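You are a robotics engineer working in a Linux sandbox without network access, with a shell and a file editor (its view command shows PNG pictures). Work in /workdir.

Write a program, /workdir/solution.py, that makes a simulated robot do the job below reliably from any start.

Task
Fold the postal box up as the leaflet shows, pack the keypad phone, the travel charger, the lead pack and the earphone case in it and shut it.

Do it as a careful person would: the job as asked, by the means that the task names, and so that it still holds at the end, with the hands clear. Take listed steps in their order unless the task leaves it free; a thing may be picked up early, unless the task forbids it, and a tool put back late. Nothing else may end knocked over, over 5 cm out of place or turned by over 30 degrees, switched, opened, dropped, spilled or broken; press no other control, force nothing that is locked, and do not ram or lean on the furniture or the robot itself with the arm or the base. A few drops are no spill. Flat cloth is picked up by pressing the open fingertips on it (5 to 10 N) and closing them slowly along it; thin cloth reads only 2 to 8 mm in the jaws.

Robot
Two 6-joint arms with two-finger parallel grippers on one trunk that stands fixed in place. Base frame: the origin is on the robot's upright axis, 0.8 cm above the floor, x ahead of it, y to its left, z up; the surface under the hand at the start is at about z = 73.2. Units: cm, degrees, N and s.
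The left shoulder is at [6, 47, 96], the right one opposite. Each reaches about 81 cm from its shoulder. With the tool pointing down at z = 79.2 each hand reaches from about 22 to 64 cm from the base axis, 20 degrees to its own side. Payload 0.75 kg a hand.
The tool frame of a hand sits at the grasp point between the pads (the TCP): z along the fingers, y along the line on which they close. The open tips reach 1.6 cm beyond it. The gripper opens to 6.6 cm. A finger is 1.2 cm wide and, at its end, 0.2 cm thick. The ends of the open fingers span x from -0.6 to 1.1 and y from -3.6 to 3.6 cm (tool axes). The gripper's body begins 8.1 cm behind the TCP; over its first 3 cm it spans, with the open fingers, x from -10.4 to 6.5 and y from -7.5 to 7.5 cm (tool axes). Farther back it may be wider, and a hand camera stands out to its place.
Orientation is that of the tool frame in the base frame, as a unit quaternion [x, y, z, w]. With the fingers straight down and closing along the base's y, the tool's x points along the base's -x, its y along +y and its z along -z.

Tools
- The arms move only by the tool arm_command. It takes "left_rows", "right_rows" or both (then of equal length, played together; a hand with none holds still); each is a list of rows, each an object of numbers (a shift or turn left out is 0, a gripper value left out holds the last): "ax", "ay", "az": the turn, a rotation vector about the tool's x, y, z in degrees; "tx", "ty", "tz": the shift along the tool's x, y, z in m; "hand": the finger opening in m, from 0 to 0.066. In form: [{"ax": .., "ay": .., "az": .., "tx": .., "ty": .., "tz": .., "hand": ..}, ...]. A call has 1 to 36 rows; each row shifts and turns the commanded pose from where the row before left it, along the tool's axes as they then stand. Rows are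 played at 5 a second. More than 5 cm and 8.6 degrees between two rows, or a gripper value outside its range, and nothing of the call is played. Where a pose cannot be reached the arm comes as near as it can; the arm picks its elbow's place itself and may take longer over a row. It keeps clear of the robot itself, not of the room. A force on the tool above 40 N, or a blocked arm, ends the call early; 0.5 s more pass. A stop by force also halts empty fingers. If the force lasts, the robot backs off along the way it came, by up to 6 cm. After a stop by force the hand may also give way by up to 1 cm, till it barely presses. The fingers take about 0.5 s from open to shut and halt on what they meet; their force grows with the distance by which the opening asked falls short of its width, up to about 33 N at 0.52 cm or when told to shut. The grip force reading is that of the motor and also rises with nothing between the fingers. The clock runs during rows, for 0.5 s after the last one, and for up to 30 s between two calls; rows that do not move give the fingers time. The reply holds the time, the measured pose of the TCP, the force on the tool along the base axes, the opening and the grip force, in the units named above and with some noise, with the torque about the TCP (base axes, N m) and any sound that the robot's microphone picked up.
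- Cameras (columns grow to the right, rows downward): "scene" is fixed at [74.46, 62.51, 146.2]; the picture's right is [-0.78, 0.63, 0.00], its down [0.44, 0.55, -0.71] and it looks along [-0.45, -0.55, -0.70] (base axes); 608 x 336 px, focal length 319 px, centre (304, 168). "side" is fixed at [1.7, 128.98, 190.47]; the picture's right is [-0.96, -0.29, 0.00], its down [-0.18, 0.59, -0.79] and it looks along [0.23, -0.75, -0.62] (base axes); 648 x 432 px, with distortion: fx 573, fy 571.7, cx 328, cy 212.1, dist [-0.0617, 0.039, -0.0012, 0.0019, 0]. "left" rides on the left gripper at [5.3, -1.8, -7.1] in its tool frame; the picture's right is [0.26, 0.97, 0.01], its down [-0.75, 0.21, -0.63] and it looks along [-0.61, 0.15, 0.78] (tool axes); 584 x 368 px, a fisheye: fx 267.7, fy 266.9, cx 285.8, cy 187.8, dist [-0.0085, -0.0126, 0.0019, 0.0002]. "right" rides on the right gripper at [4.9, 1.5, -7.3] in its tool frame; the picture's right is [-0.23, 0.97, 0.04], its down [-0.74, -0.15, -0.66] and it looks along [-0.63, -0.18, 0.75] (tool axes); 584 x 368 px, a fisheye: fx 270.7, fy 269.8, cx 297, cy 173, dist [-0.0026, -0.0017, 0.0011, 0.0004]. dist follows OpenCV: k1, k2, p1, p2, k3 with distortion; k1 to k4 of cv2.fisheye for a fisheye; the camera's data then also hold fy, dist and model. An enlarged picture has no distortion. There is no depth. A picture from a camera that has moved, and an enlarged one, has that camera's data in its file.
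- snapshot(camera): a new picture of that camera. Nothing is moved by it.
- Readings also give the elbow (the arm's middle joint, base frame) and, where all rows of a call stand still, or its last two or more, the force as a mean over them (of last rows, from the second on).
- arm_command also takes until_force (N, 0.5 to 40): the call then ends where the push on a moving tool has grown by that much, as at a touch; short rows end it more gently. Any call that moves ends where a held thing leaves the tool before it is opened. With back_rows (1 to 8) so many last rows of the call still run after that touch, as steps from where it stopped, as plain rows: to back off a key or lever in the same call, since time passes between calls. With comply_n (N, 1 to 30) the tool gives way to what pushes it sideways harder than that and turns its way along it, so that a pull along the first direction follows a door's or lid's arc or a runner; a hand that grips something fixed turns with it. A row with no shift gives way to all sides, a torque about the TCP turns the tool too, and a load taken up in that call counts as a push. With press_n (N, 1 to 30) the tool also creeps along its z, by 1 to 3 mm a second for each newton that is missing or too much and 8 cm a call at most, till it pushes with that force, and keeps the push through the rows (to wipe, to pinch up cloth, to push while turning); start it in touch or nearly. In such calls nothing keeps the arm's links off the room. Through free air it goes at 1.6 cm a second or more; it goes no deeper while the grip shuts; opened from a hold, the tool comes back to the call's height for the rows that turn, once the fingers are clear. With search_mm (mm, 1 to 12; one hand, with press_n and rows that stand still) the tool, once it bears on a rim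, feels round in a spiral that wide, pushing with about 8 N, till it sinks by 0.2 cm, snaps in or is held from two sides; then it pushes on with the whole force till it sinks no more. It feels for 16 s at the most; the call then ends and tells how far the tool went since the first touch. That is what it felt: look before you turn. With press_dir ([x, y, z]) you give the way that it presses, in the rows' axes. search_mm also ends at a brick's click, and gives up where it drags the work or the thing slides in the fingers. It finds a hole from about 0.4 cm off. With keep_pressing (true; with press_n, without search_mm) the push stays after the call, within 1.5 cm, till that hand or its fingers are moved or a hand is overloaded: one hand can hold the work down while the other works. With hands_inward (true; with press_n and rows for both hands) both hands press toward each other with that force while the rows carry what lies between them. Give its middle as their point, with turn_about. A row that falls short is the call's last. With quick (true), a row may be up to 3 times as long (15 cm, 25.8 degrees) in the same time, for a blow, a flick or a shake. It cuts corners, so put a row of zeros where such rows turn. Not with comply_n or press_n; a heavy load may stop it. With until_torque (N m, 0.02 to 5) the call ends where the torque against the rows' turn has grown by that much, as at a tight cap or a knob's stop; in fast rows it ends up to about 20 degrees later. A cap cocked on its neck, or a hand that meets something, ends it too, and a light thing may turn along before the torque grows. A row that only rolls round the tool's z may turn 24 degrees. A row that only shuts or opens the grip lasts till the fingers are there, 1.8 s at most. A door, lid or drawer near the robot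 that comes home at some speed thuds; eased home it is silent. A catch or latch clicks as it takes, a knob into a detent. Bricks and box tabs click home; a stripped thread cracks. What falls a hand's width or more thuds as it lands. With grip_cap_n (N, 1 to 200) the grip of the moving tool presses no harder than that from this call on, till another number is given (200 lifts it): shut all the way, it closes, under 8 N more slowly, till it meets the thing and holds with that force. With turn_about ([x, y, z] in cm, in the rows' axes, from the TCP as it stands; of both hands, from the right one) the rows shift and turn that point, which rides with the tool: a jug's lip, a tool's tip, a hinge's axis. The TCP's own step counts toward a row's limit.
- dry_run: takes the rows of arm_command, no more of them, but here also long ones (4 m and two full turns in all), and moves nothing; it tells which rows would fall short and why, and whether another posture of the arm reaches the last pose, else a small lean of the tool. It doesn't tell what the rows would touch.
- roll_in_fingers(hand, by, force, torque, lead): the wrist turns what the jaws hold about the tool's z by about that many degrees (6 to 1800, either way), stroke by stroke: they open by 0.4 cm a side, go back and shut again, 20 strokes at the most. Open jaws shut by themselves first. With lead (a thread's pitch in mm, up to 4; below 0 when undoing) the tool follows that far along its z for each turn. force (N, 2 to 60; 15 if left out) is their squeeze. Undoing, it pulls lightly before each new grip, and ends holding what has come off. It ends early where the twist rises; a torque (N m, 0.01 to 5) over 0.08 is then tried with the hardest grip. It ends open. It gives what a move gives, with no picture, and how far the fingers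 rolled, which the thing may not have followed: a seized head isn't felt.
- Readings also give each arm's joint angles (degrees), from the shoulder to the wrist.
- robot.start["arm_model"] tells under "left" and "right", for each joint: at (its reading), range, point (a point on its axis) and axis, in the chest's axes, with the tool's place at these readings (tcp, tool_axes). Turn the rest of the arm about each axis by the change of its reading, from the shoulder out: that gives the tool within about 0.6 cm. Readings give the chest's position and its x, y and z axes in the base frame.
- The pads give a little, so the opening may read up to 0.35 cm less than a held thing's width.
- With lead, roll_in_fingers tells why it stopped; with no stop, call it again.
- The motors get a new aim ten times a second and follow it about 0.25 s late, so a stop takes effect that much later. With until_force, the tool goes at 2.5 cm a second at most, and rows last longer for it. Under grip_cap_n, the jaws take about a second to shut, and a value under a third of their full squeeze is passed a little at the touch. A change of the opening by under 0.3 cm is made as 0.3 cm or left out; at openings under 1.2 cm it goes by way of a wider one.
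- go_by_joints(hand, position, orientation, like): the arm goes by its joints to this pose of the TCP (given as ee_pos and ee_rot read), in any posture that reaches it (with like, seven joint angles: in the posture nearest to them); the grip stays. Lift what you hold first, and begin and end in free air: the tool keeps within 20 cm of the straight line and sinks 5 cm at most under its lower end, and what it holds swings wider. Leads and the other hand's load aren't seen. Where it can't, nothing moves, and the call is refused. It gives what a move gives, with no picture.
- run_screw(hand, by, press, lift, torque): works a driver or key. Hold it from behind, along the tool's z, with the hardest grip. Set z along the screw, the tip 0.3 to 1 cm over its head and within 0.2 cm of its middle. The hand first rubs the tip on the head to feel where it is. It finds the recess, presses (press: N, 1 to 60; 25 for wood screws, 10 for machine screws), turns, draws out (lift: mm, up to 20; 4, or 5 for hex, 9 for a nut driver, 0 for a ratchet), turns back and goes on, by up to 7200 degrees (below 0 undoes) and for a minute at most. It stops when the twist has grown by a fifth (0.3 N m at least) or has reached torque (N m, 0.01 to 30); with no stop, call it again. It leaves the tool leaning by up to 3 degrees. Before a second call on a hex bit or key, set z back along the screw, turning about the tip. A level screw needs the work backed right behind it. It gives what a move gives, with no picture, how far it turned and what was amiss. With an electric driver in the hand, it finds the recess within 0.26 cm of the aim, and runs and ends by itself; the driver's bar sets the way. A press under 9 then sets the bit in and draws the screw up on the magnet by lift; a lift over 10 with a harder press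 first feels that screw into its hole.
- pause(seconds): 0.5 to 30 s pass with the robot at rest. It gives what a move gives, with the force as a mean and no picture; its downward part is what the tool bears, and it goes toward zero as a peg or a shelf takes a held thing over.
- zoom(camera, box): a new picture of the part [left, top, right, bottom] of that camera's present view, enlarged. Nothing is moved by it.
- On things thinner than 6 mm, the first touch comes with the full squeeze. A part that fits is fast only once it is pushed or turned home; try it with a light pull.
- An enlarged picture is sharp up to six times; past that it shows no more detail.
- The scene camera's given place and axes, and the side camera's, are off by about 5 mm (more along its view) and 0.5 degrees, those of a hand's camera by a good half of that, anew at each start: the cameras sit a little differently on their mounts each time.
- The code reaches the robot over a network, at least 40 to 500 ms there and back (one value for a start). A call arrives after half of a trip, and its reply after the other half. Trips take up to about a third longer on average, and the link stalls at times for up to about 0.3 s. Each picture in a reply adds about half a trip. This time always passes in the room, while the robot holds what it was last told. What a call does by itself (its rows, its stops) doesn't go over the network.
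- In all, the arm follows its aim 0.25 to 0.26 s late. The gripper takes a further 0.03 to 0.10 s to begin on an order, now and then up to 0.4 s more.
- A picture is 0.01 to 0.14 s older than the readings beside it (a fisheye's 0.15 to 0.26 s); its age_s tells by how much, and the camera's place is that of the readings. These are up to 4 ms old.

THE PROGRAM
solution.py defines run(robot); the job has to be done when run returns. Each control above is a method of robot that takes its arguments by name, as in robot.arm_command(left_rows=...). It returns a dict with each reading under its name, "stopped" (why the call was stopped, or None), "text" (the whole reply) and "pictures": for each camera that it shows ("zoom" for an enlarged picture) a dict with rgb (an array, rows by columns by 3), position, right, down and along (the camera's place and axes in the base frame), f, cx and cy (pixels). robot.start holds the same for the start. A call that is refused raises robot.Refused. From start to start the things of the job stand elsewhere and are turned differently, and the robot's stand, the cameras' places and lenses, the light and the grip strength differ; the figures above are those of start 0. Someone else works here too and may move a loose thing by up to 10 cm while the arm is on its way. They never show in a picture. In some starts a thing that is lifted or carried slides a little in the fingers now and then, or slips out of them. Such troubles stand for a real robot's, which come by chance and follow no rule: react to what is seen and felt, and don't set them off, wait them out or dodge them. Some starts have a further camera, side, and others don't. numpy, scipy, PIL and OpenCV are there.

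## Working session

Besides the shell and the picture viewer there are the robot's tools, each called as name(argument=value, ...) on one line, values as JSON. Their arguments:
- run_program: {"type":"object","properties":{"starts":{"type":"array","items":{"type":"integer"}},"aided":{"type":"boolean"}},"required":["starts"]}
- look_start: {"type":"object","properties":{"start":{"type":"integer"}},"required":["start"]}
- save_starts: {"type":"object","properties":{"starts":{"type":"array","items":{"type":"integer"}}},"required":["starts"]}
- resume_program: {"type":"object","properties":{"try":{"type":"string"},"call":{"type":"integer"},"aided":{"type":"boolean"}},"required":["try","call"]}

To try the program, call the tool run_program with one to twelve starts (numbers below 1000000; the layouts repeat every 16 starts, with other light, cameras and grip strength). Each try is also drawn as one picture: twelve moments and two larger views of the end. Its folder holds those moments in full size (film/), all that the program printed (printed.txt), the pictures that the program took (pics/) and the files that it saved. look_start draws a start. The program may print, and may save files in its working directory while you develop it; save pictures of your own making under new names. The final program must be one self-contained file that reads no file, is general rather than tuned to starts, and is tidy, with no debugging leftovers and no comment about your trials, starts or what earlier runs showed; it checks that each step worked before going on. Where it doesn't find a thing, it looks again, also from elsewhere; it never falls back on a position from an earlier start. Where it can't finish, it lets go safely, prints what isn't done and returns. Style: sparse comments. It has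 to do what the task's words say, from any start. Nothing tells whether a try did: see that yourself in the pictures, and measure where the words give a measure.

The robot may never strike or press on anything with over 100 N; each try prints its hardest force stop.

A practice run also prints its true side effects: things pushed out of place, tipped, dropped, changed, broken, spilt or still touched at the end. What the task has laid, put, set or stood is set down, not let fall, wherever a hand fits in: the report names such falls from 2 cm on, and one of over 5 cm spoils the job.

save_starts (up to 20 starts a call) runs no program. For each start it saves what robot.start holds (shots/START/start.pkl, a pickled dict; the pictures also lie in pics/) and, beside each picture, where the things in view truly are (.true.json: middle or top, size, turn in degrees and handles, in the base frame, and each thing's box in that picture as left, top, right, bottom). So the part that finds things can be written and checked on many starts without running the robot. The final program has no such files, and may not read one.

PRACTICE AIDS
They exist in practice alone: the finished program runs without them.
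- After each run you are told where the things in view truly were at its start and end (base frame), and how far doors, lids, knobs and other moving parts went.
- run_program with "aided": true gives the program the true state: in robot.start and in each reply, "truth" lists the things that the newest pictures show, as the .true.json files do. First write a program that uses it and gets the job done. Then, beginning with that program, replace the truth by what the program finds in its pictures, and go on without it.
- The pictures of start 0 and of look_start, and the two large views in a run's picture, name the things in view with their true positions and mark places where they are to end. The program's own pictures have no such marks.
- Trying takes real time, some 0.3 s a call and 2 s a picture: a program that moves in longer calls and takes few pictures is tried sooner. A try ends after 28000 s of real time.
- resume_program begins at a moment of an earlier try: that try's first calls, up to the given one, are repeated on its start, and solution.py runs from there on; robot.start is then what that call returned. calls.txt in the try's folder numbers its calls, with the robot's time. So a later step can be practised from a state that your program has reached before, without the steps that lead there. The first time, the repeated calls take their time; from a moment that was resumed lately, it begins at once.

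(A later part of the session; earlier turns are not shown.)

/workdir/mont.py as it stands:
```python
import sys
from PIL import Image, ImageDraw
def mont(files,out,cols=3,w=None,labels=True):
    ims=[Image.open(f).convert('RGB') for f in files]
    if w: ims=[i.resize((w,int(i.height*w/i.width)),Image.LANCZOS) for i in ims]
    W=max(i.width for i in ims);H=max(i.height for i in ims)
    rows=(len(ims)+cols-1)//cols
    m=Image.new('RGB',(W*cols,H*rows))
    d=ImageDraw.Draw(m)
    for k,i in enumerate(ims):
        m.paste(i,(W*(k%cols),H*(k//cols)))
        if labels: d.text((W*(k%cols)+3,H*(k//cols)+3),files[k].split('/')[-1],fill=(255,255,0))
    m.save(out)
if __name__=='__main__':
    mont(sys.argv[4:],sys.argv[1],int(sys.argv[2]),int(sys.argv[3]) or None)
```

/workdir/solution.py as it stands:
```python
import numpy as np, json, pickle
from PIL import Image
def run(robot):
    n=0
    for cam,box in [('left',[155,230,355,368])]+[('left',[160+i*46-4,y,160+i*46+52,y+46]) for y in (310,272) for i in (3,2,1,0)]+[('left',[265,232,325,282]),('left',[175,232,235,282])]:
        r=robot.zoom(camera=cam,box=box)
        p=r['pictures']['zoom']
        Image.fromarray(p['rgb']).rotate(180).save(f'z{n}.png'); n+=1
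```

View /tmp/a.png

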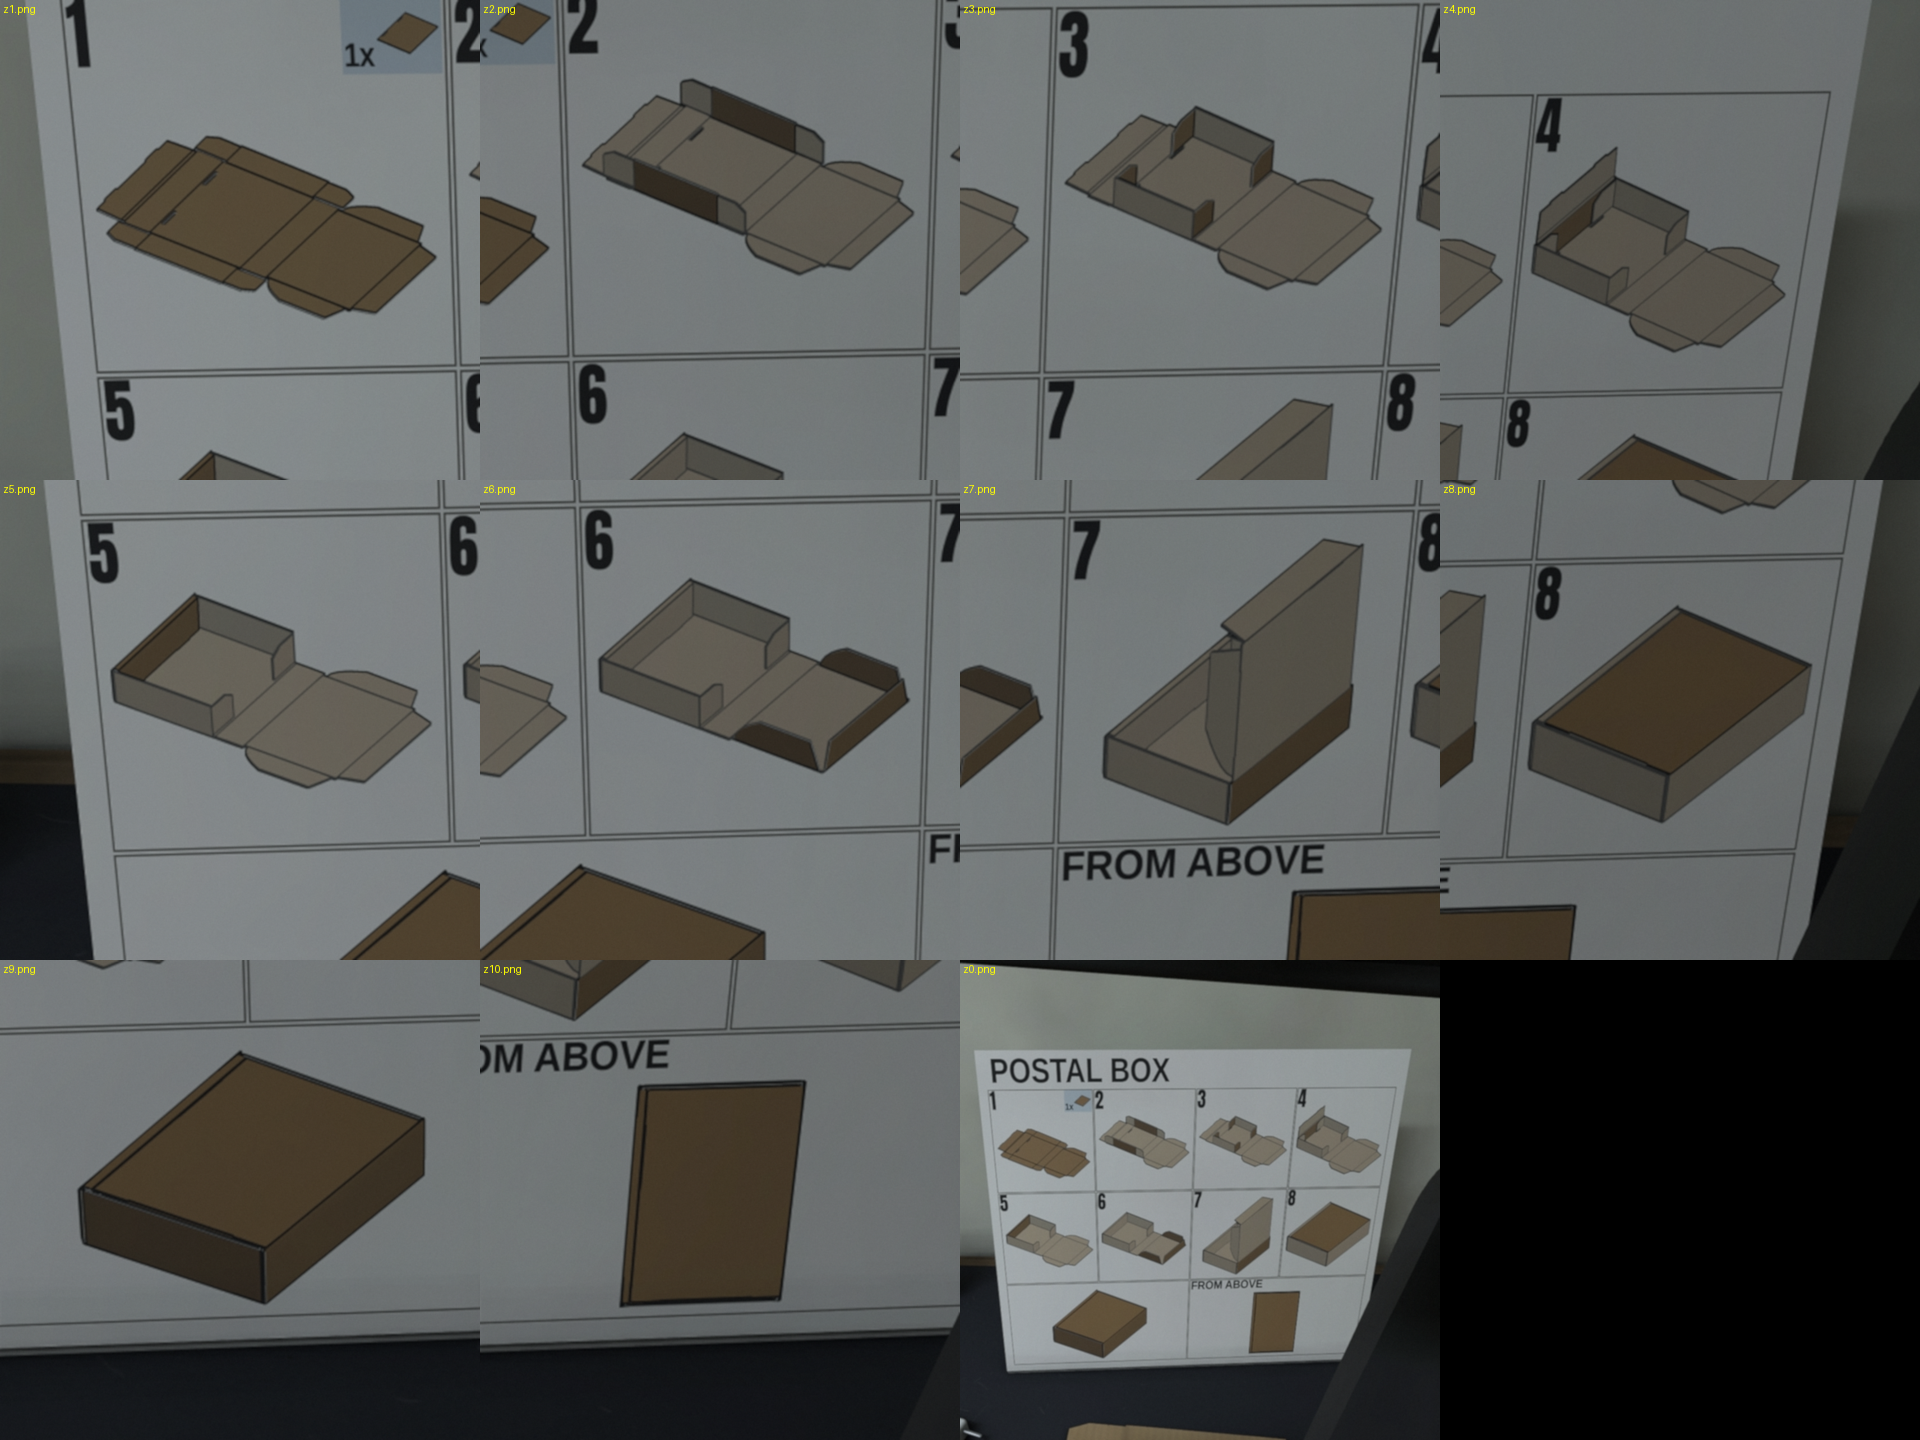

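save_starts(starts=[16,17,18,19,20,21,22,23,24,25,26,27,28,29,30,31,32,34,36,48])

```text
shots/16: start.pkl, pics/000_scene.true.json, pics/000_right.true.json, pics/000_left.true.json, pics/000_side.true.json
shots/17: start.pkl, pics/000_scene.true.json, pics/000_right.true.json, pics/000_left.true.json, pics/000_side.true.json
shots/18: start.pkl, pics/000_scene.true.json, pics/000_right.true.json, pics/000_left.true.json, pics/000_side.true.json
shots/19: start.pkl, pics/000_scene.true.json, pics/000_right.true.json, pics/000_left.true.json, pics/000_side.true.json
shots/20: start.pkl, pics/000_scene.true.json, pics/000_right.true.json, pics/000_left.true.json, pics/000_side.true.json
shots/21: start.pkl, pics/000_scene.true.json, pics/000_right.true.json, pics/000_left.true.json, pics/000_side.true.json
shots/22: start.pkl, pics/000_scene.true.json, pics/000_right.true.json, pics/000_left.true.json, pics/000_side.true.json
shots/23: start.pkl, pics/000_scene.true.json, pics/000_right.true.json, pics/000_left.true.json, pics/000_side.true.json
shots/24: start.pkl, pics/000_scene.true.json, pics/000_right.true.json, pics/000_left.true.json, pics/000_side.true.json
shots/25: start.pkl, pics/000_scene.true.json, pics/000_right.true.json, pics/000_left.true.json, pics/000_side.true.json
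shots/26: start.pkl, pics/000_scene.true.json, pics/000_right.true.json, pics/000_left.true.json, pics/000_side.true.json
shots/27: start.pkl, pics/000_scene.true.json, pics/000_right.true.json, pics/000_left.true.json, pics/000_side.true.json
shots/28: start.pkl, pics/000_scene.true.json, pics/000_right.true.json, pics/000_left.true.json, pics/000_side.true.json
shots/29: start.pkl, pics/000_scene.true.json, pics/000_right.true.json, pics/000_left.true.json, pics/000_side.true.json
shots/30: start.pkl, pics/000_scene.true.json, pics/000_right.true.json, pics/000_left.true.json, pics/000_side.true.json
shots/31: start.pkl, pics/000_scene.true.json, pics/000_right.true.json, pics/000_left.true.json, pics/000_side.true.json
shots/32: start.pkl, pics/000_scene.true.json, pics/000_right.true.json, pics/000_left.true.json, pics/000_side.true.json
shots/34: start.pkl, pics/000_scene.true.json, pics/000_right.true.json, pics/000_left.true.json, pics/000_side.true.json
shots/36: start.pkl, pics/000_scene.true.json, pics/000_right.true.json, pics/000_left.true.json, pics/000_side.true.json
shots/48: start.pkl, pics/000_scene.true.json, pics/000_right.true.json, pics/000_left.true.json, pics/000_side.true.json
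```

```bash
cd /workdir; cat > geo.py <<'E'
import json,glob,numpy as np,os,pickle
from scipy.optimize import least_squares
def truth(s):
    T={}
    for f in glob.glob(f'shots/{s}/pics/*.true.json'):
        for t in json.load(open(f))['things']: T[t['name']]=t
    return T
if __name__=='__main__':
    S=sorted(int(x) for x in os.listdir('shots'))
    obs=[];keys={}
    for i,s in enumerate(S):
        T=truth(s)
        d=pickle.load(open(f'shots/{s}/start.pkl','rb'))
        if s>=16: print(s,s%16,T['postal box']['centre'],T['postal box']['yaw'],T['postal box']['size'],T.get('keypad phone',{}).get('centre'),T.get('keypad phone',{}).get('size'),list(d['pictures']),d['pictures']['scene']['position'])
        for n,t in T.items():
            if not n.startswith('postal'): continue
            for k in ('centre','pivot','handles','top'):
                if k in t:
                    p=np.array(t[k]).reshape(-1,3)[0]
                    obs.append((i,keys.setdefault((n,k),len(keys)),p))
    x0=np.concatenate([np.r_[truth(s)['postal box']['centre'],np.radians(truth(s)['postal box']['yaw'])] for s in S]+[np.zeros(3*len(keys))])
    I=np.array([o[0] for o in obs]);K=np.array([o[1] for o in obs]);P=np.array([o[2] for o in obs])
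    def f(x):
        B=x[:4*len(S)].reshape(-1,4);L=x[4*len(S):].reshape(-1,3)
        b=B[I];l=L[K];c,s=np.cos(b[:,3]),np.sin(b[:,3])
        q=b[:,:3]+np.c_[c*l[:,0]-s*l[:,1],s*l[:,0]+c*l[:,1],l[:,2]]
        return np.r_[(q-P).ravel(),100*L[keys['postal box','centre']],100*L[keys['postal box lid','centre']][0]]
    r=least_squares(f,x0)
    L=r.x[4*len(S):].reshape(-1,3)
    for k in sorted(keys): print(k,L[keys[k]].round(2),(K==keys[k]).sum())
    print(np.abs(r.fun).max())
    json.dump({s:list(r.x[4*i:4*i+4]) for i,s in enumerate(S)},open('boxposes.json','w'))
E
python3 geo.py
```

```text
16 0 [42.2, -13.6, 73.3] -3.0 [22.3, 17.3, 0.3] [62.6, 30.7, 74.0] [4.6, 10.8, 1.6] ['scene', 'right', 'left', 'side'] [ 70.44  70.45 138.31]
17 1 [44.1, -1.0, 75.1] -172.0 [22.3, 17.3, 0.3] [52.5, -42.3, 75.7] [4.7, 11.0, 1.6] ['scene', 'right', 'left', 'side'] [ 32.59  69.18 145.57]
18 2 [38.7, -1.3, 74.0] 140.0 [22.3, 17.3, 0.3] [38.5, 40.2, 74.7] [4.6, 10.8, 1.8] ['scene', 'right', 'left', 'side'] [ 82.63 -41.67 167.36]
19 3 [38.6, 10.2, 75.1] -179.0 [22.3, 17.3, 0.3] [59.1, 43.2, 75.8] [5.0, 11.6, 1.7] ['scene', 'right', 'left', 'side'] [-25.92  41.4  141.14]
20 4 [31.4, -5.3, 74.6] 155.0 [22.3, 17.3, 0.3] [34.4, 35.5, 75.2] [4.7, 11.1, 1.6] ['scene', 'right', 'left', 'side'] [-22.18  56.61 142.66]
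21 5 [49.4, -2.6, 74.7] 180.0 [22.3, 17.3, 0.3] [35.5, 27.1, 75.3] [4.9, 11.5, 1.6] ['scene', 'right', 'left', 'side'] [ 25.99  51.91 164.06]
22 6 [42.6, 4.8, 75.0] -170.0 [22.3, 17.3, 0.3] [28.9, 32.0, 75.7] [5.2, 12.1, 1.8] ['scene', 'right', 'left', 'side'] [-23.86  36.93 145.67]
23 7 [40.8, -4.4, 74.8] 177.0 [22.3, 17.3, 0.3] [38.4, 22.9, 75.4] [4.5, 10.4, 1.6] ['scene', 'right', 'left', 'side'] [ 27.13  63.07 136.6 ]
24 8 [45.3, -1.3, 74.0] 169.0 [22.3, 17.3, 0.3] [45.3, 33.3, 74.7] [4.9, 11.4, 1.7] ['scene', 'right', 'left', 'side'] [ 24.28  54.54 159.7 ]
25 9 [32.4, 2.6, 74.9] -164.0 [22.3, 17.3, 0.3] [37.2, -42.5, 75.6] [4.8, 11.2, 1.7] ['scene', 'right', 'left', 'side'] [  4.04  79.22 188.3 ]
26 10 [41.3, 9.3, 73.8] -175.0 [22.3, 17.3, 0.3] [30.0, 34.4, 74.4] [4.5, 10.4, 1.6] ['scene', 'right', 'left', 'side'] [ 48.67  79.86 134.15]
27 11 [37.9, -7.6, 74.4] 158.0 [22.3, 17.3, 0.3] [38.1, 38.3, 75.1] [4.5, 10.5, 1.5] ['scene', 'right', 'left', 'side'] [ 35.88  66.64 156.23]
28 12 [42.2, -2.1, 73.6] -176.0 [22.3, 17.3, 0.3] [43.6, 25.2, 74.2] [5.2, 12.1, 1.6] ['scene', 'right', 'left', 'side'] [ 15.16  60.91 132.09]
29 13 [38.6, -0.5, 73.7] 170.0 [22.3, 17.3, 0.3] [32.9, 32.8, 74.4] [4.5, 10.5, 1.7] ['scene', 'right', 'left', 'side'] [ 30.32  71.17 142.98]
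30 14 [47.6, 4.5, 73.5] 165.0 [22.3, 17.3, 0.3] [43.5, 33.8, 74.2] [4.8, 11.2, 1.7] ['scene', 'right', 'left', 'side'] [-29.77 -38.81 138.76]
31 15 [41.8, 1.7, 73.6] -175.0 [22.3, 17.3, 0.3] [50.8, -39.0, 74.3] [4.6, 10.8, 1.7] ['scene', 'right', 'left', 'side'] [ 32.16  54.48 160.55]
32 0 [42.2, -13.6, 73.3] -3.0 [22.3, 17.3, 0.3] [62.6, 30.7, 74.0] [4.6, 10.8, 1.6] ['scene', 'right', 'left', 'side'] [-26.28 -48.2  144.34]
34 2 [38.7, -1.3, 74.0] 140.0 [22.3, 17.3, 0.3] [38.5, 40.2, 74.7] [4.6, 10.8, 1.8] ['scene', 'right', 'left', 'side'] [ 23.1   82.26 140.5 ]
36 4 [31.4, -5.3, 74.6] 155.0 [22.3, 17.3, 0.3] [34.4, 35.5, 75.2] [4.7, 11.1, 1.6] ['scene', 'right', 'left', 'side'] [-29.1   36.9  154.06]
48 0 [42.2, -13.6, 73.3] -3.0 [22.3, 17.3, 0.3] [62.6, 30.7, 74.0] [4.6, 10.8, 1.6] ['scene', 'right', 'left', 'side'] [ 77.08 -42.9  165.29]
('postal box', 'centre') [0. 0. 0.] 36
('postal box back wall', 'centre') [1.000e-02 1.112e+01 0.000e+00] 35
('postal box back wall', 'pivot') [0.   8.66 0.  ] 35
('postal box front wall', 'centre') [  0.   -11.13   0.  ] 32
('postal box front wall', 'pivot') [ 0.   -8.67  0.  ] 32
('postal box inner wall', 'centre') [ 1.000e-02 -1.665e+01 -0.000e+00] 25
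('postal box inner wall', 'handles') [-1.000e-02 -1.829e+01 -0.000e+00] 25
('postal box inner wall', 'pivot') [  0.   -14.25  -0.  ] 25
('postal box inside', 'top') [0.   0.17 0.13] 36
('postal box left back ear', 'centre') [-13.59  11.07  -0.  ] 19
('postal box left back ear', 'handles') [-12.61  13.16  -0.  ] 19
('postal box left back ear', 'pivot') [-13.68   8.32  -0.  ] 19
('postal box left front ear', 'centre') [-13.61 -11.26  -0.  ] 14
('postal box left front ear', 'handles') [-12.61 -13.52  -0.  ] 14
('postal box left front ear', 'pivot') [-13.68  -8.31  -0.  ] 14
('postal box left lid wing', 'centre') [-12.61  22.04  -0.  ] 23
('postal box left lid wing', 'handles') [-13.99  23.16  -0.  ] 23
('postal box left lid wing', 'pivot') [-10.69  21.74  -0.  ] 23
('postal box left side', 'centre') [-13.62   0.    -0.  ] 8
('postal box left side', 'pivot') [-11.14  -0.04  -0.  ] 8
('postal box lid', 'centre') [-0.   21.72 -0.  ] 35
('postal box lid', 'pivot') [-1.000e-02  1.355e+01 -0.000e+00] 35
('postal box lid flap', 'centre') [-1.000e-02  3.188e+01  0.000e+00] 22
('postal box lid flap', 'handles') [-1.000e-02  3.317e+01  0.000e+00] 22
('postal box lid flap', 'pivot') [ 0.   29.86  0.  ] 22
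('postal box right back ear', 'centre') [13.59 11.07  0.  ] 22
('postal box right back ear', 'handles') [13.16 13.16  0.  ] 22
('postal box right back ear', 'pivot') [13.67  8.31  0.  ] 22
('postal box right front ear', 'centre') [ 13.61 -11.26   0.  ] 35
('postal box right front ear', 'handles') [ 13.18 -13.53   0.  ] 35
('postal box right front ear', 'pivot') [13.68 -8.32  0.  ] 35
('postal box right lid wing', 'centre') [12.59 22.03  0.  ] 26
('postal box right lid wing', 'handles') [14.   23.17  0.  ] 26
('postal box right lid wing', 'pivot') [10.69 21.73  0.  ] 26
('postal box right side', 'centre') [13.62 -0.02  0.  ] 32
('postal box right side', 'pivot') [ 1.113e+01 -1.000e-02  0.000e+00] 32
('postal box wall top', 'centre') [  0.   -13.92   0.  ] 32
('postal box wall top', 'pivot') [-1.000e-02 -1.355e+01  0.000e+00] 32
0.06937848426277249
```

```bash
mkdir -p /workdir/src; cd /workdir; cat > src/a_base.py <<'E'
import numpy as np
import cv2
from scipy.ndimage import map_coordinates
from scipy.optimize import least_squares
from scipy.spatial.transform import Rotation

X, Y, Z = np.eye(3)
SIDES = ('left', 'right')


def rot(axis, deg):
    return cv2.Rodrigues(np.asarray(axis, float) * np.radians(deg))[0]


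def rotvec(R):
    return Rotation.from_matrix(R).as_rotvec()


def unit(v):
    v = np.asarray(v, float)
    return v / np.linalg.norm(v)


def pose(R=np.eye(3), p=(0, 0, 0)):
    T = np.eye(4)
    T[:3, :3], T[:3, 3] = R, p
    return T


def twist(v):
    return pose(cv2.Rodrigues(np.array(v[3:6], float))[0], v[:3])


def inv(T):
    return pose(T[:3, :3].T, -T[:3, :3].T @ T[:3, 3])


def apply(T, pts):
    return np.asarray(pts, float) @ T[:3, :3].T + T[:3, 3]


def blend(A, B, t):
    turn = cv2.Rodrigues(t * rotvec(A[:3, :3].T @ B[:3, :3]))[0]
    return pose(A[:3, :3] @ turn, A[:3, 3] + t * (B[:3, 3] - A[:3, 3]))


class View:
    """A picture with its camera's lens and pose."""

    def __init__(self, pic):
        self.rgb = np.ascontiguousarray(pic['rgb'])
        self.h, self.w = self.rgb.shape[:2]
        axes = np.array([pic['right'], pic['down'], pic['along']], float).T
        self.T = pose(Rotation.from_matrix(axes).as_matrix(), pic['position'])
        self.f = np.array([pic['f'], pic.get('fy', pic['f'])], float)
        self.c = np.array([pic['cx'], pic['cy']], float) - 0.5
        self.model = pic.get('model')
        self.dist = np.array(pic.get('dist', np.zeros(5)), float)

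    def pixels(self, pts, T=None):
        q = apply(inv(self.T if T is None else T), pts)
        k = self.dist
        if self.model == 'fisheye':
            r = np.hypot(q[..., 0], q[..., 1]) + 1e-9
            a = np.minimum(np.arctan2(r, q[..., 2]), 1.6)
            s = a * a
            m = q[..., :2] * (a * (1 + s * (k[0] + s * (k[1] + s * (k[2] + s * k[3])))) / r)[..., None]
        else:
            m = q[..., :2] / np.maximum(q[..., 2:], 1e-3)
            x, y = np.clip(m[..., 0], -1.2, 1.2), np.clip(m[..., 1], -1.2, 1.2)
            s = x * x + y * y
            m = m * (1 + s * (k[0] + s * (k[1] + s * k[4])))[..., None] + np.stack(
                [2 * k[2] * x * y + k[3] * (s + 2 * x * x), k[2] * (s + 2 * y * y) + 2 * k[3] * x * y], -1)
        return m * self.f + self.c

    def rays(self, px, T=None):
        m = (np.asarray(px, float) - self.c) / self.f
        k = self.dist
        if self.model == 'fisheye':
            r = np.linalg.norm(m, axis=-1) + 1e-9
            a = r.copy()
            for _ in range(8):
                s = np.minimum(a * a, 2.5)
                a = r / (1 + s * (k[0] + s * (k[1] + s * (k[2] + s * k[3]))))
            d = np.concatenate([m * (np.sin(a) / r)[..., None], np.cos(a)[..., None]], -1)
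        else:
            m = cv2.undistortPoints(m.reshape(-1, 1, 2), np.eye(3), k).reshape(m.shape)
            d = np.concatenate([m, np.ones_like(m[..., :1])], -1)
            d /= np.linalg.norm(d, axis=-1, keepdims=True)
        return d @ (self.T if T is None else T)[:3, :3].T

    def on_plane(self, px, z):
        d = self.rays(px)
        return self.T[:3, 3] + d * ((z - self.T[2, 3]) / d[..., 2:])

    def inside(self, px, margin=2):
        return ((px >= margin) & (px <= np.array([self.w, self.h]) - 1 - margin)).all(-1)

    def sample(self, pts, image=None):
        px = self.pixels(pts).astype(np.float32)
        return cv2.remap(self.rgb if image is None else image, px[..., 0], px[..., 1], cv2.INTER_LINEAR)

E
cat > src/x_dev.py <<'E'
import pickle
LOG=[]
class Rec:
    def __init__(s,robot):
        s.r=robot; s.start=robot.start; s.Refused=robot.Refused; s.n=0
        LOG.append(('start',{},robot.start))
    def __getattr__(s,name):
        def f(**kw):
            s.n+=1
            r=getattr(s.r,name)(**kw)
            LOG.append((name,kw,r))
            return r
        return f
    def save(s):
        pickle.dump(LOG,open('log.pkl','wb'))
def Tof(r,side):
    return pose(Rotation.from_quat(r[side+'_ee_rot']).as_matrix(),r[side+'_ee_pos'])
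E
cat > /tmp/e1.py <<'E'
DOWN=np.diag([-1.,1,-1])
class M:
    def __init__(s,robot):
        s.robot=robot; s.cmd={k:Tof(robot.start,k) for k in SIDES}; s.r=robot.start
    def go(s,side,T,step=3,astep=7,hand=None,hold=0,**kw):
        A=s.cmd[side]
        n=int(max(np.linalg.norm(T[:3,3]-A[:3,3])/step,np.degrees(np.linalg.norm(rotvec(A[:3,:3].T@T[:3,:3])))/astep))+1
        rows=[];P=A
        for i in range(n):
            Q=blend(A,T,(i+1)/n);D=inv(P)@Q;P=Q
            w=np.degrees(rotvec(D[:3,:3]));t=D[:3,3]/100
            rows.append(dict(ax=w[0],ay=w[1],az=w[2],tx=t[0],ty=t[1],tz=t[2]))
            if hand is not None: rows[-1]['hand']=hand/100
        rows+=[{'tx':0}]*hold
        for i in range(0,len(rows),36):
            s.r=s.robot.arm_command(**{side+'_rows':rows[i:i+36]},**kw)
        s.cmd[side]=T
        G=Tof(s.r,side)
        print(side,s.r['clock'],T[:3,3].round(1),'err',(G[:3,3]-T[:3,3]).round(2),np.degrees(rotvec(G[:3,:3]@T[:3,:3].T)).round(1),s.r[side+'_force'],s.r[side+'_joint angles'],s.r['stopped'])
        return s.r
def run(robot):
    robot=Rec(robot); m=M(robot)
    try:
        robot.zoom(camera='side',box=[230,140,440,360])
        m.go('right',pose(DOWN,[35,-35,100]))
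        for k in range(3):
            m.go('left',m.cmd['left'])
        for p in [(40,10,90),(40,10,85),(40,10,80),(40,10,80.3),(40,10,80.6),(40,10,81),(40,10,81.5),(40,10,82),(40,10.3,82),(40,10.6,82),(40,11,82),(40,12,82),(40,10,82),(50,0,82),(40,10,90)]:
            m.go('left',pose(DOWN,p))
        for yaw,tilt,p in [(0,0,(40,10,95)),(0,30,(45,0,100)),(-45,30,(45,0,100)),(-90,30,(45,0,100)),(-90,0,(43,15,95)),(-90,0,(43,15,85)),(-180,0,(50,5,90)),(-180,30,(45,0,100)),(60,20,(40,-10,95)),(0,30,(45,-15,90)),(0,30,(45,15,90))]:
            m.go('left',pose(rot(Z,yaw)@rot(Y,tilt)@DOWN,p),hold=2)
            robot.snapshot(camera='left')
            robot.pause(seconds=0.5)
        m.go('left',pose(DOWN,[35,35,100]))
        robot.zoom(camera='side',box=[230,140,440,360])
        robot.zoom(camera='side',box=[250,150,420,260])
        robot.zoom(camera='side',box=[250,240,420,350])
    finally:
        robot.save()
E
cat src/a_base.py src/x_dev.py /tmp/e1.py > solution.py
```

```text
(no output)
```

run_program(starts=[6], aided=true)

```text
start 6: the program ran to its end; ended at 63 s after 57 calls; force stops 0; side effects: none; picture: runs/005_start6/film.png
truly, at the start (base frame, cm): postal box middle [42.6, 4.8, 75.0], turned -170.0 degrees; keypad phone middle [28.9, 32.0, 75.7], turned 128.0 degrees; postal box inside top [42.6, 4.6, 75.1], turned -170.0 degrees; travel charger middle [50.0, 32.9, 75.8], turned 174.0 degrees; lead pack middle [46.4, -41.3, 75.8], turned -123.0 degrees; earphone case middle [38.7, -36.0, 75.8], turned -59.0 degrees; postal box right front ear middle [27.2, 13.6, 75.0], turned to -0.0 degrees (shut 90.0, open 0.0); postal box right lid wing middle [33.9, -19.1, 75.0], turned to 0.0 degrees (shut 90.0, open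 0.0); postal box right side middle [29.1, 2.5, 75.0], turned to 0.0 degrees (shut 90.0, open 0.0); postal box right back ear middle [31.0, -8.4, 75.0], turned to 0.0 degrees (shut 90.0, open 0.0); postal box front wall middle [40.7, 15.7, 75.0], turned to -0.0 degrees (shut 90.0, open 0.0); postal box wall top middle [40.2, 18.5, 75.0], turned to -0.0 degrees (shut 90.0, open 0.0); postal box lid middle [46.2, -16.6, 75.0], turned to 0.0 degrees (shut 90.0, open 0.0); postal box inner wall middle [39.7, 21.2, 75.0], turned to -0.0 degrees (shut 90.0, open 0.0); postal box back wall middle [44.4, -6.2, 75.0], turned to -0.0 degrees (shut 90.0, open 0.0); postal box lid flap middle [48.0, -26.6, 75.0], turned to 0.0 degrees (shut 90.0, open 0.0)
truly, at the end (base frame, cm): postal box middle [42.6, 4.8, 75.0], turned -170.0 degrees; keypad phone middle [28.9, 32.0, 75.7], turned 128.0 degrees; postal box inside top [42.6, 4.6, 75.1], turned -170.0 degrees; travel charger middle [50.0, 32.9, 75.8], turned 174.0 degrees; lead pack middle [46.4, -41.3, 75.8], turned -123.0 degrees; earphone case middle [38.7, -36.0, 75.8], turned -59.0 degrees; postal box right lid wing middle [33.9, -19.1, 75.0], turned to 0.0 degrees (shut 90.0, open 0.0); postal box right back ear middle [31.0, -8.4, 75.0], turned to 0.0 degrees (shut 90.0, open 0.0); postal box lid middle [46.2, -16.6, 75.0], turned to 0.0 degrees (shut 90.0, open 0.0); postal box back wall middle [44.4, -6.2, 75.0], turned to -0.0 degrees (shut 90.0, open 0.0); postal box right side middle [29.1, 2.5, 75.0], turned to 0.0 degrees (shut 90.0, open 0.0); postal box lid flap middle [48.0, -26.6, 75.0], turned to 0.0 degrees (shut 90.0, open 0.0); postal box left lid wing middle [58.7, -14.8, 75.0], turned to 0.0 degrees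 (shut 90.0, open 0.0); postal box left back ear middle [57.8, -3.8, 75.0], turned to 0.0 degrees (shut 90.0, open 0.0); postal box right front ear middle [27.2, 13.6, 75.0], turned to -0.0 degrees (shut 90.0, open 0.0); postal box left side middle [56.0, 7.1, 75.0], turned to 0.0 degrees (shut 90.0, open 0.0)
truly, parts that move: postal box right front ear turns from 90 (shut) to 0 (open) degrees: -0 at the start, -0 to -0 on the way, -0 at the end; postal box right lid wing turns from 90 (shut) to 0 (open) degrees: 0 at the start, 0 to 0 on the way, 0 at the end; postal box right side turns from 90 (shut) to 0 (open) degrees: 0 at the start, 0 to 0 on the way, 0 at the end; postal box right back ear turns from 90 (shut) to 0 (open) degrees: 0 at the start, 0 to 0 on the way, 0 at the end; postal box front wall turns from 90 (shut) to 0 (open) degrees: -0 at the start, -0 to -0 on the way, -0 at the end; postal box wall top turns from 90 (shut) to 0 (open) degrees: -0 at the start, -0 to -0 on the way, -0 at the end; postal box lid turns from 90 (shut) to 0 (open) degrees: 0 at the start, 0 to 0 on the way, 0 at the end; postal box inner wall turns from 90 (shut) to 0 (open) degrees: -0 at the start, -0 to -0 on the way, -0 at the end
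.33 -0.19 -0.75] [0.5 0.8 0.1] [9.2, -11.1, -4.4] [47.5, 39.7, 0.0, 78.2, 0.4, 63.0, 47.4] None
left 15.6 [40.  10.6 82. ] err [-0.32 -0.16 -0.79] [0.5 0.8 0.1] [9.2, -11.1, -5.9] [47.2, 39.3, 0.0, 79.0, 0.4, 62.6, 47.1] None
left 16.6 [40. 11. 82.] err [-0.28 -0.22 -0.78] [0.5 0.8 0.1] [8.6, -10.1, -4.1] [46.9, 38.9, 0.0, 79.7, 0.4, 62.3, 46.8] None
left 17.4 [40. 12. 82.] err [-0.24 -0.28 -0.72] [0.5 0.8 0.2] [7.7, -9.6, -4.1] [46.1, 37.7, 0.0, 82.0, 0.4, 61.2, 46.1] None
left 18.4 [40. 10. 82.] err [-0.08 -0.02  0.  ] [-0.3  0.2 -0.2] [-7.1, 8.9, 1.5] [47.3, 38.8, 0.0, 78.2, 0.4, 62.9, 47.0] None
left 19.9 [50.  0. 82.] err [-3.26  2.69 -0.08] [-0.2  0.3 -0.6] [-7.7, 7.0, 2.3] [47.3, 70.8, 0.0, 16.0, 0.5, 93.3, 46.7] None
left 21.9 [40. 10. 90.] err [-2.94  2.93 -0.56] [ 0.2  0.7 -0.1] [8.7, -9.3, -2.1] [47.5, 25.8, 0.0, 85.8, 0.4, 69.1, 47.2] None
left 23.3 [40. 10. 95.] err [-3.29  3.24 -1.05] [ 0.6  1.1 -0.2] [1.1, -0.6, -6.0] [47.5, 22.6, 0.0, 81.9, 0.4, 76.8, 47.2] None
left 26.4 [ 45.   0. 100.] err [-5.26  6.8  -1.76] [ -0.5 -11.7  -0.5] [-7.4, 7.7, -1.1] [45.0, 55.5, 0.0, 16.9, 15.1, 119.8, 50.6] None
left 28.7 [ 45.   0. 100.] err [-5.26  6.79 -1.87] [ -4.9 -10.7  44.4] [1.9, -3.0, 1.2] [45.0, 55.6, 0.0, 16.9, 15.2, 119.8, 50.6] None
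left 31.1 [ 45.   0. 100.] err [-5.3   7.09 -1.81] [-9.  -8.8 87.9] [-7.2, 5.1, -0.4] [45.0, 56.2, 0.0, 15.7, 14.7, 121.2, 49.5] None
left 35.0 [43. 15. 95.] err [-17.07  -9.26  -5.65] [-8.2 -9.5 86.8] [3.4, -11.0, -2.2] [68.8, 22.8, 0.0, 91.6, -12.1, 62.5, 71.2] None
left 38.4 [43. 15. 85.] err [-14.9   -9.58  -4.23] [-9.7 -9.1 86.9] [0.2, -1.0, 3.4] [66.6, 32.1, 0.0, 94.6, -14.4, 48.7, 72.9] None
left 43.5 [50.  5. 90.] err [-13.42   7.49  -3.9 ] [-8.  -9.3 87.6] [0.1, -1.5, -4.6] [52.4, 24.6, 0.0, 95.6, -11.3, 54.0, -33.6] None
left 46.6 [ 45.   0. 100.] err [-5.2   7.38 -2.77] [-10.3  -7.8  87.3] [-8.0, 12.3, -2.1] [58.6, 56.1, 0.0, 21.1, -28.1, 119.0, -41.0] None
left 52.8 [ 40. -10.  95.] err [ 9.98 11.82 -0.6 ] [-9.8 -7.5 87.4] [-11.5, 12.2, -0.9] [49.7, 40.1, 0.0, 56.5, -15.2, 56.1, -158.0] None
left 55.5 [ 45. -15.  90.] err [ 6.25 17.68  2.22] [ -3.2  -6.8 136. ] [11.6, -14.2, -1.2] [46.4, 40.0, 0.0, 61.1, -8.5, 48.9, -175.1] None
left 59.7 [45. 15. 90.] err [-10.67 -29.93   0.88] [ -4.8  -7.  136. ] [-2.3, 7.1, 1.6] [70.8, 65.9, 0.0, 14.5, -19.6, 74.1, -153.7] None
left 62.0 [ 35.  35. 100.] err [ -0.66 -49.93  -9.12] [-39.8   7.3 130.2] [-2.4, 6.7, 1.1] [70.8, 65.9, 0.0, 14.4, -19.6, 74.1, -153.7] None
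```

```bash
cd /workdir; cat $(ls -d runs/*|tail -1)/printed.txt
```

```text
right 2.3 [ 35. -35. 100.] err [ 0.16  0.25 -0.07] [ 0.2  0.5 -0.2] [8.5, 4.2, 1.8] [22.5, -6.5, 0.0, 109.2, 0.4, 77.7, 22.5] None
left 3.2 [ 27.3   9.6 105.7] err [-0.02  0.04  0.  ] [0.  0.1 0. ] [-1.6, 3.0, -1.2] [60.3, 15.0, 0.0, 70.8, 0.0, 95.6, 59.9] None
left 4.1 [ 27.3   9.6 105.7] err [-0.02  0.04  0.  ] [0.  0.1 0. ] [-1.9, 3.6, -1.8] [60.3, 15.0, 0.0, 70.8, 0.0, 95.6, 59.9] None
left 5.0 [ 27.3   9.6 105.7] err [-0.02  0.04  0.  ] [0.  0.1 0. ] [-2.9, 3.2, -2.8] [60.3, 15.0, 0.0, 70.8, 0.0, 95.6, 59.9] None
left 7.1 [40. 10. 90.] err [-0.38 -0.15  0.06] [0.3 0.5 0.3] [-8.2, 9.1, -1.2] [47.8, 33.0, 0.0, 72.2, 0.2, 75.4, 48.0] None
left 8.2 [40. 10. 85.] err [-0.03 -0.47  0.66] [-0.3 -0.1  0.1] [0.7, -1.4, 3.1] [47.7, 36.4, 0.0, 75.2, 0.2, 68.2, 47.7] None
left 9.3 [40. 10. 80.] err [ 0.06 -0.53  0.5 ] [-0.5 -0.1  0.1] [0.4, -1.1, 3.3] [47.7, 40.9, 0.0, 77.5, 0.3, 61.1, 47.6] None
left 10.2 [40.  10.  80.3] err [-0.03 -0.47  0.09] [-0.5  0.   0.1] [1.7, -4.1, 0.7] [47.7, 40.9, 0.0, 77.8, 0.4, 61.0, 47.6] None
left 11.1 [40.  10.  80.6] err [-0.11 -0.36 -0.22] [-0.2  0.2  0.1] [1.6, -2.7, 0.0] [47.7, 40.9, 0.0, 77.8, 0.4, 61.4, 47.6] None
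left 12.0 [40. 10. 81.] err [-0.23 -0.22 -0.64] [0.2 0.6 0.1] [5.4, -7.5, -3.4] [47.7, 40.9, 0.0, 77.8, 0.4, 61.8, 47.5] None
left 12.9 [40.  10.  81.5] err [-0.31 -0.1  -0.86] [0.5 0.8 0.1] [6.5, -7.2, -4.2] [47.7, 40.6, 0.0, 77.8, 0.4, 62.4, 47.5] None
left 13.8 [40. 10. 82.] err [-0.38 -0.1  -0.9 ] [0.5 0.8 0.1] [5.0, -7.6, -5.1] [47.7, 40.1, 0.0, 77.8, 0.4, 63.0, 47.5] None
left 14.7 [40.  10.3 82. ] err [-0.33 -0.19 -0.75] [0.5 0.8 0.1] [9.2, -11.1, -4.4] [47.5, 39.7, 0.0, 78.2, 0.4, 63.0, 47.4] None
left 15.6 [40.  10.6 82. ] err [-0.32 -0.16 -0.79] [0.5 0.8 0.1] [9.2, -11.1, -5.9] [47.2, 39.3, 0.0, 79.0, 0.4, 62.6, 47.1] None
left 16.6 [40. 11. 82.] err [-0.28 -0.22 -0.78] [0.5 0.8 0.1] [8.6, -10.1, -4.1] [46.9, 38.9, 0.0, 79.7, 0.4, 62.3, 46.8] None
left 17.4 [40. 12. 82.] err [-0.24 -0.28 -0.72] [0.5 0.8 0.2] [7.7, -9.6, -4.1] [46.1, 37.7, 0.0, 82.0, 0.4, 61.2, 46.1] None
left 18.4 [40. 10. 82.] err [-0.08 -0.02  0.  ] [-0.3  0.2 -0.2] [-7.1, 8.9, 1.5] [47.3, 38.8, 0.0, 78.2, 0.4, 62.9, 47.0] None
left 19.9 [50.  0. 82.] err [-3.26  2.69 -0.08] [-0.2  0.3 -0.6] [-7.7, 7.0, 2.3] [47.3, 70.8, 0.0, 16.0, 0.5, 93.3, 46.7] None
left 21.9 [40. 10. 90.] err [-2.94  2.93 -0.56] [ 0.2  0.7 -0.1] [8.7, -9.3, -2.1] [47.5, 25.8, 0.0, 85.8, 0.4, 69.1, 47.2] None
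left 23.3 [40. 10. 95.] err [-3.29  3.24 -1.05] [ 0.6  1.1 -0.2] [1.1, -0.6, -6.0] [47.5, 22.6, 0.0, 81.9, 0.4, 76.8, 47.2] None
left 26.4 [ 45.   0. 100.] err [-5.26  6.8  -1.76] [ -0.5 -11.7  -0.5] [-7.4, 7.7, -1.1] [45.0, 55.5, 0.0, 16.9, 15.1, 119.8, 50.6] None
left 28.7 [ 45.   0. 100.] err [-5.26  6.79 -1.87] [ -4.9 -10.7  44.4] [1.9, -3.0, 1.2] [45.0, 55.6, 0.0, 16.9, 15.2, 119.8, 50.6] None
left 31.1 [ 45.   0. 100.] err [-5.3   7.09 -1.81] [-9.  -8.8 87.9] [-7.2, 5.1, -0.4] [45.0, 56.2, 0.0, 15.7, 14.7, 121.2, 49.5] None
left 35.0 [43. 15. 95.] err [-17.07  -9.26  -5.65] [-8.2 -9.5 86.8] [3.4, -11.0, -2.2] [68.8, 22.8, 0.0, 91.6, -12.1, 62.5, 71.2] None
left 38.4 [43. 15. 85.] err [-14.9   -9.58  -4.23] [-9.7 -9.1 86.9] [0.2, -1.0, 3.4] [66.6, 32.1, 0.0, 94.6, -14.4, 48.7, 72.9] None
left 43.5 [50.  5. 90.] err [-13.42   7.49  -3.9 ] [-8.  -9.3 87.6] [0.1, -1.5, -4.6] [52.4, 24.6, 0.0, 95.6, -11.3, 54.0, -33.6] None
left 46.6 [ 45.   0. 100.] err [-5.2   7.38 -2.77] [-10.3  -7.8  87.3] [-8.0, 12.3, -2.1] [58.6, 56.1, 0.0, 21.1, -28.1, 119.0, -41.0] None
left 52.8 [ 40. -10.  95.] err [ 9.98 11.82 -0.6 ] [-9.8 -7.5 87.4] [-11.5, 12.2, -0.9] [49.7, 40.1, 0.0, 56.5, -15.2, 56.1, -158.0] None
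left 55.5 [ 45. -15.  90.] err [ 6.25 17.68  2.22] [ -3.2  -6.8 136. ] [11.6, -14.2, -1.2] [46.4, 40.0, 0.0, 61.1, -8.5, 48.9, -175.1] None
left 59.7 [45. 15. 90.] err [-10.67 -29.93   0.88] [ -4.8  -7.  136. ] [-2.3, 7.1, 1.6] [70.8, 65.9, 0.0, 14.5, -19.6, 74.1, -153.7] None
left 62.0 [ 35.  35. 100.] err [ -0.66 -49.93  -9.12] [-39.8   7.3 130.2] [-2.4, 6.7, 1.1] [70.8, 65.9, 0.0, 14.4, -19.6, 74.1, -153.7] None
```

```bash
cd /workdir; D=runs/005_start6; ls $D/pics | grep png | tr '\n' ' '; python3 mont.py /tmp/a.png 3 0 $(ls $D/pics/*_left.png | sed -n '2,3p;6,7p;9p') $(ls $D/pics/*zoom.png)
```

```text
000_left.png 000_right.png 000_scene.png 000_side.png 001_zoom.png 025_left.png 029_left.png 033_left.png 036_left.png 040_left.png 043_left.png 047_left.png 050_left.png 054_left.png 057_left.png 061_left.png 064_zoom.png 065_zoom.png 066_zoom.png 
```

View /tmp/a.png

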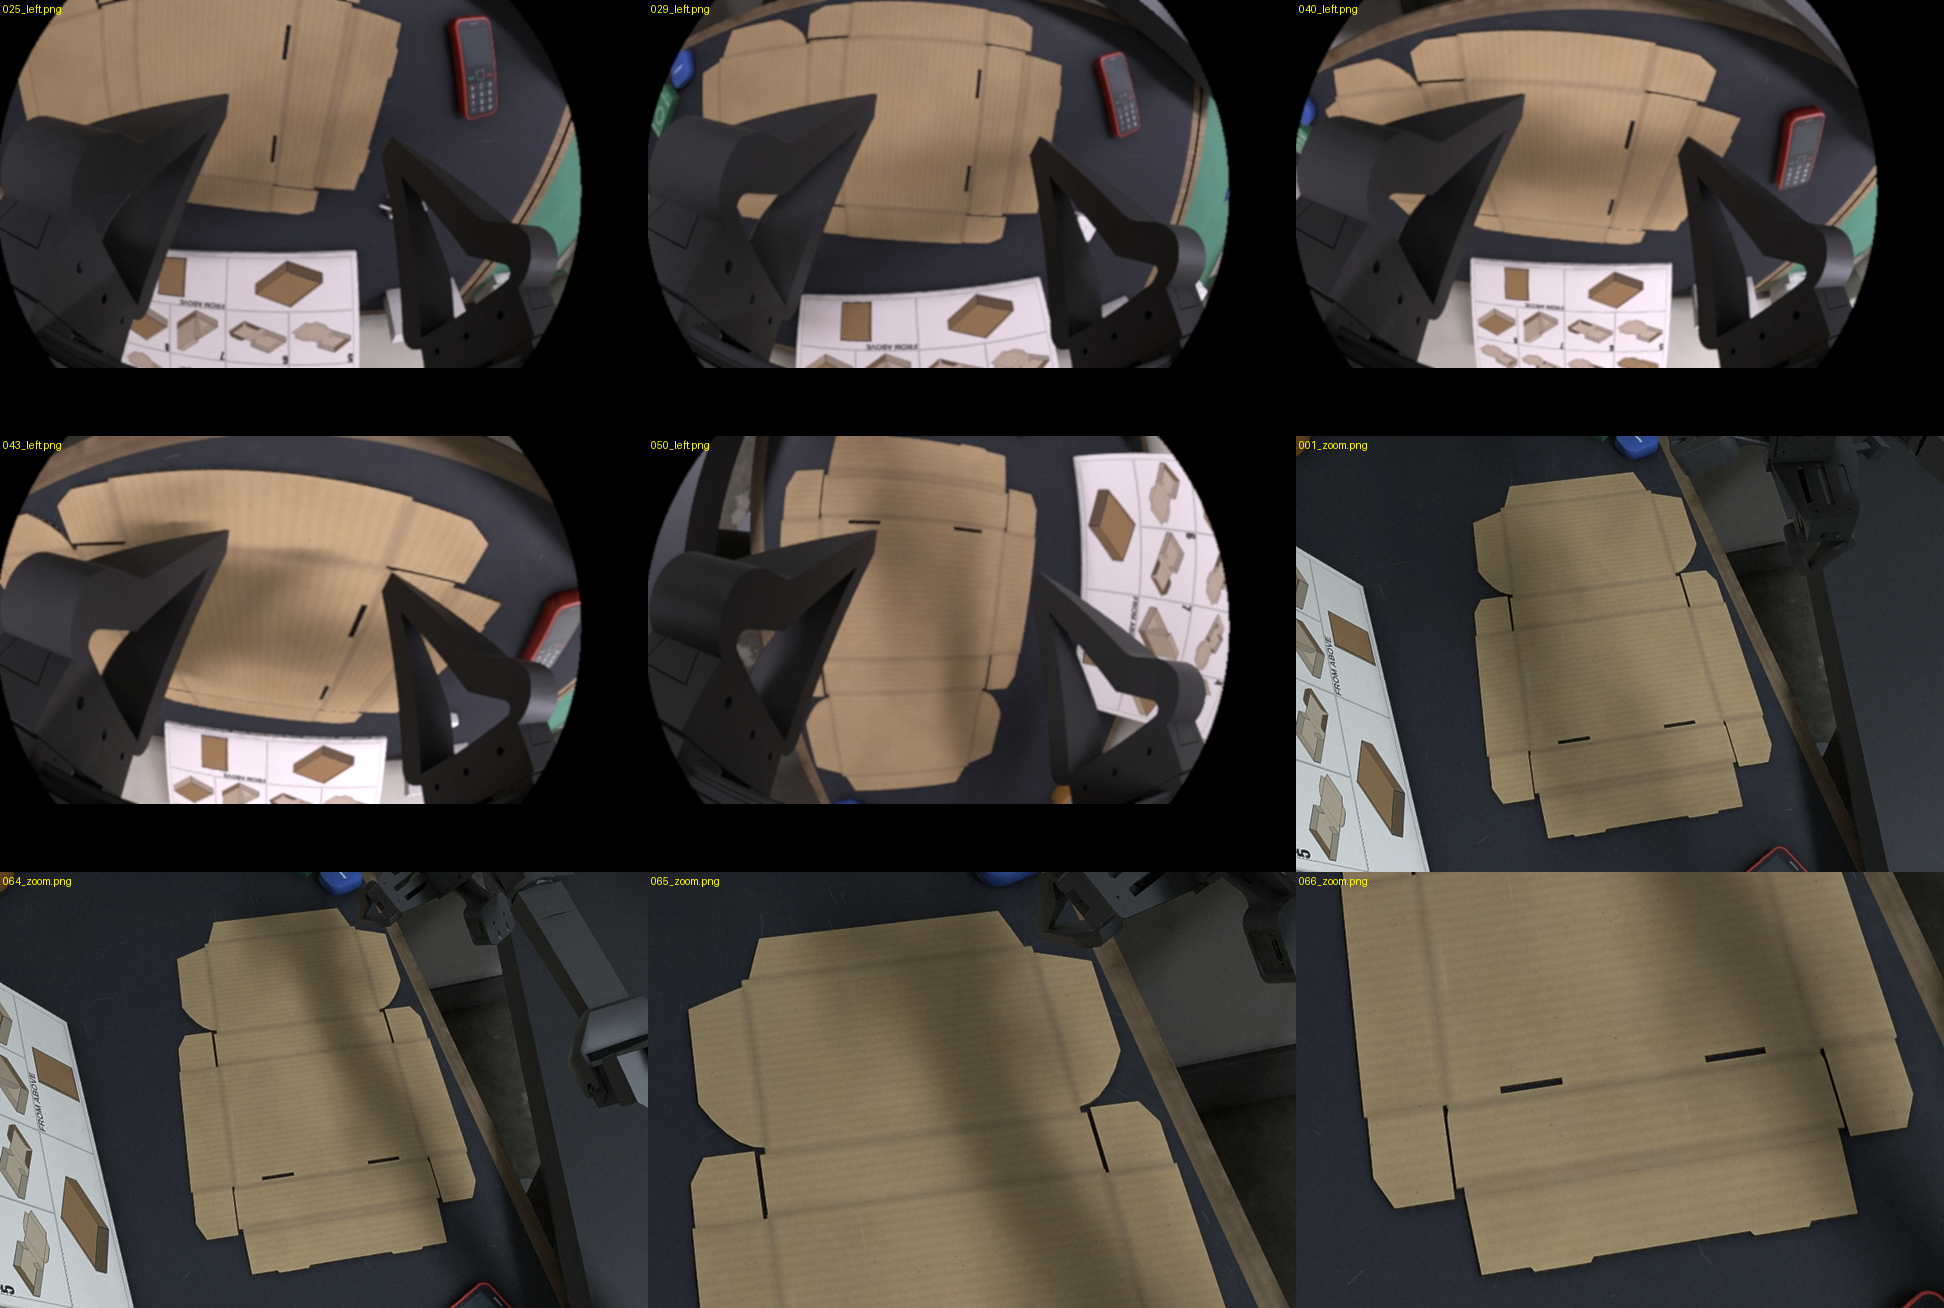

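```bash
cd /workdir; cat > /tmp/r.py <<'E'
exec(open('src/a_base.py').read())
import pickle,json
L=pickle.load(open('runs/005_start6/log.pkl','rb'))
b=json.load(open('boxposes.json'))['6']
B=pose(rot(Z,np.degrees(b[3])),b[:3]);print(b)
zs=[r['pictures']['zoom'] for n,k,r in L if n=='zoom']
S=30
xs=np.arange(-18,18,1/S);ys=np.arange(-21,37,1/S)
G=np.stack(np.meshgrid(xs,ys,indexing='ij')+(np.full((len(xs),len(ys)),0.15),),-1)
a=View(zs[2]).sample(apply(B,G));c=View(zs[3]).sample(apply(B,G))
im=np.where((G[...,1]>3)[...,None],a,c).copy()
im=np.clip(im*1.4,0,255).astype(np.uint8)
for x in range(-18,18):
    for y in range(-21,37):
        cv2.circle(im,((y+21)*S,(x+18)*S),1 if x%5 or y%5 else 3,(255,0,0),-1)
for x in range(-15,18,5): cv2.putText(im,str(x),(0,(x+18)*S),0,0.5,(255,255,0))
for y in range(-20,37,5): cv2.putText(im,str(y),((y+21)*S,15),0,0.5,(255,255,0))
cv2.imwrite('/tmp/a.png',im[...,::-1])
E
python3 /tmp/r.py
```

```text
[42.55829197674073, 4.774613821153933, 74.99868064001318, -2.9718095221560072]
```

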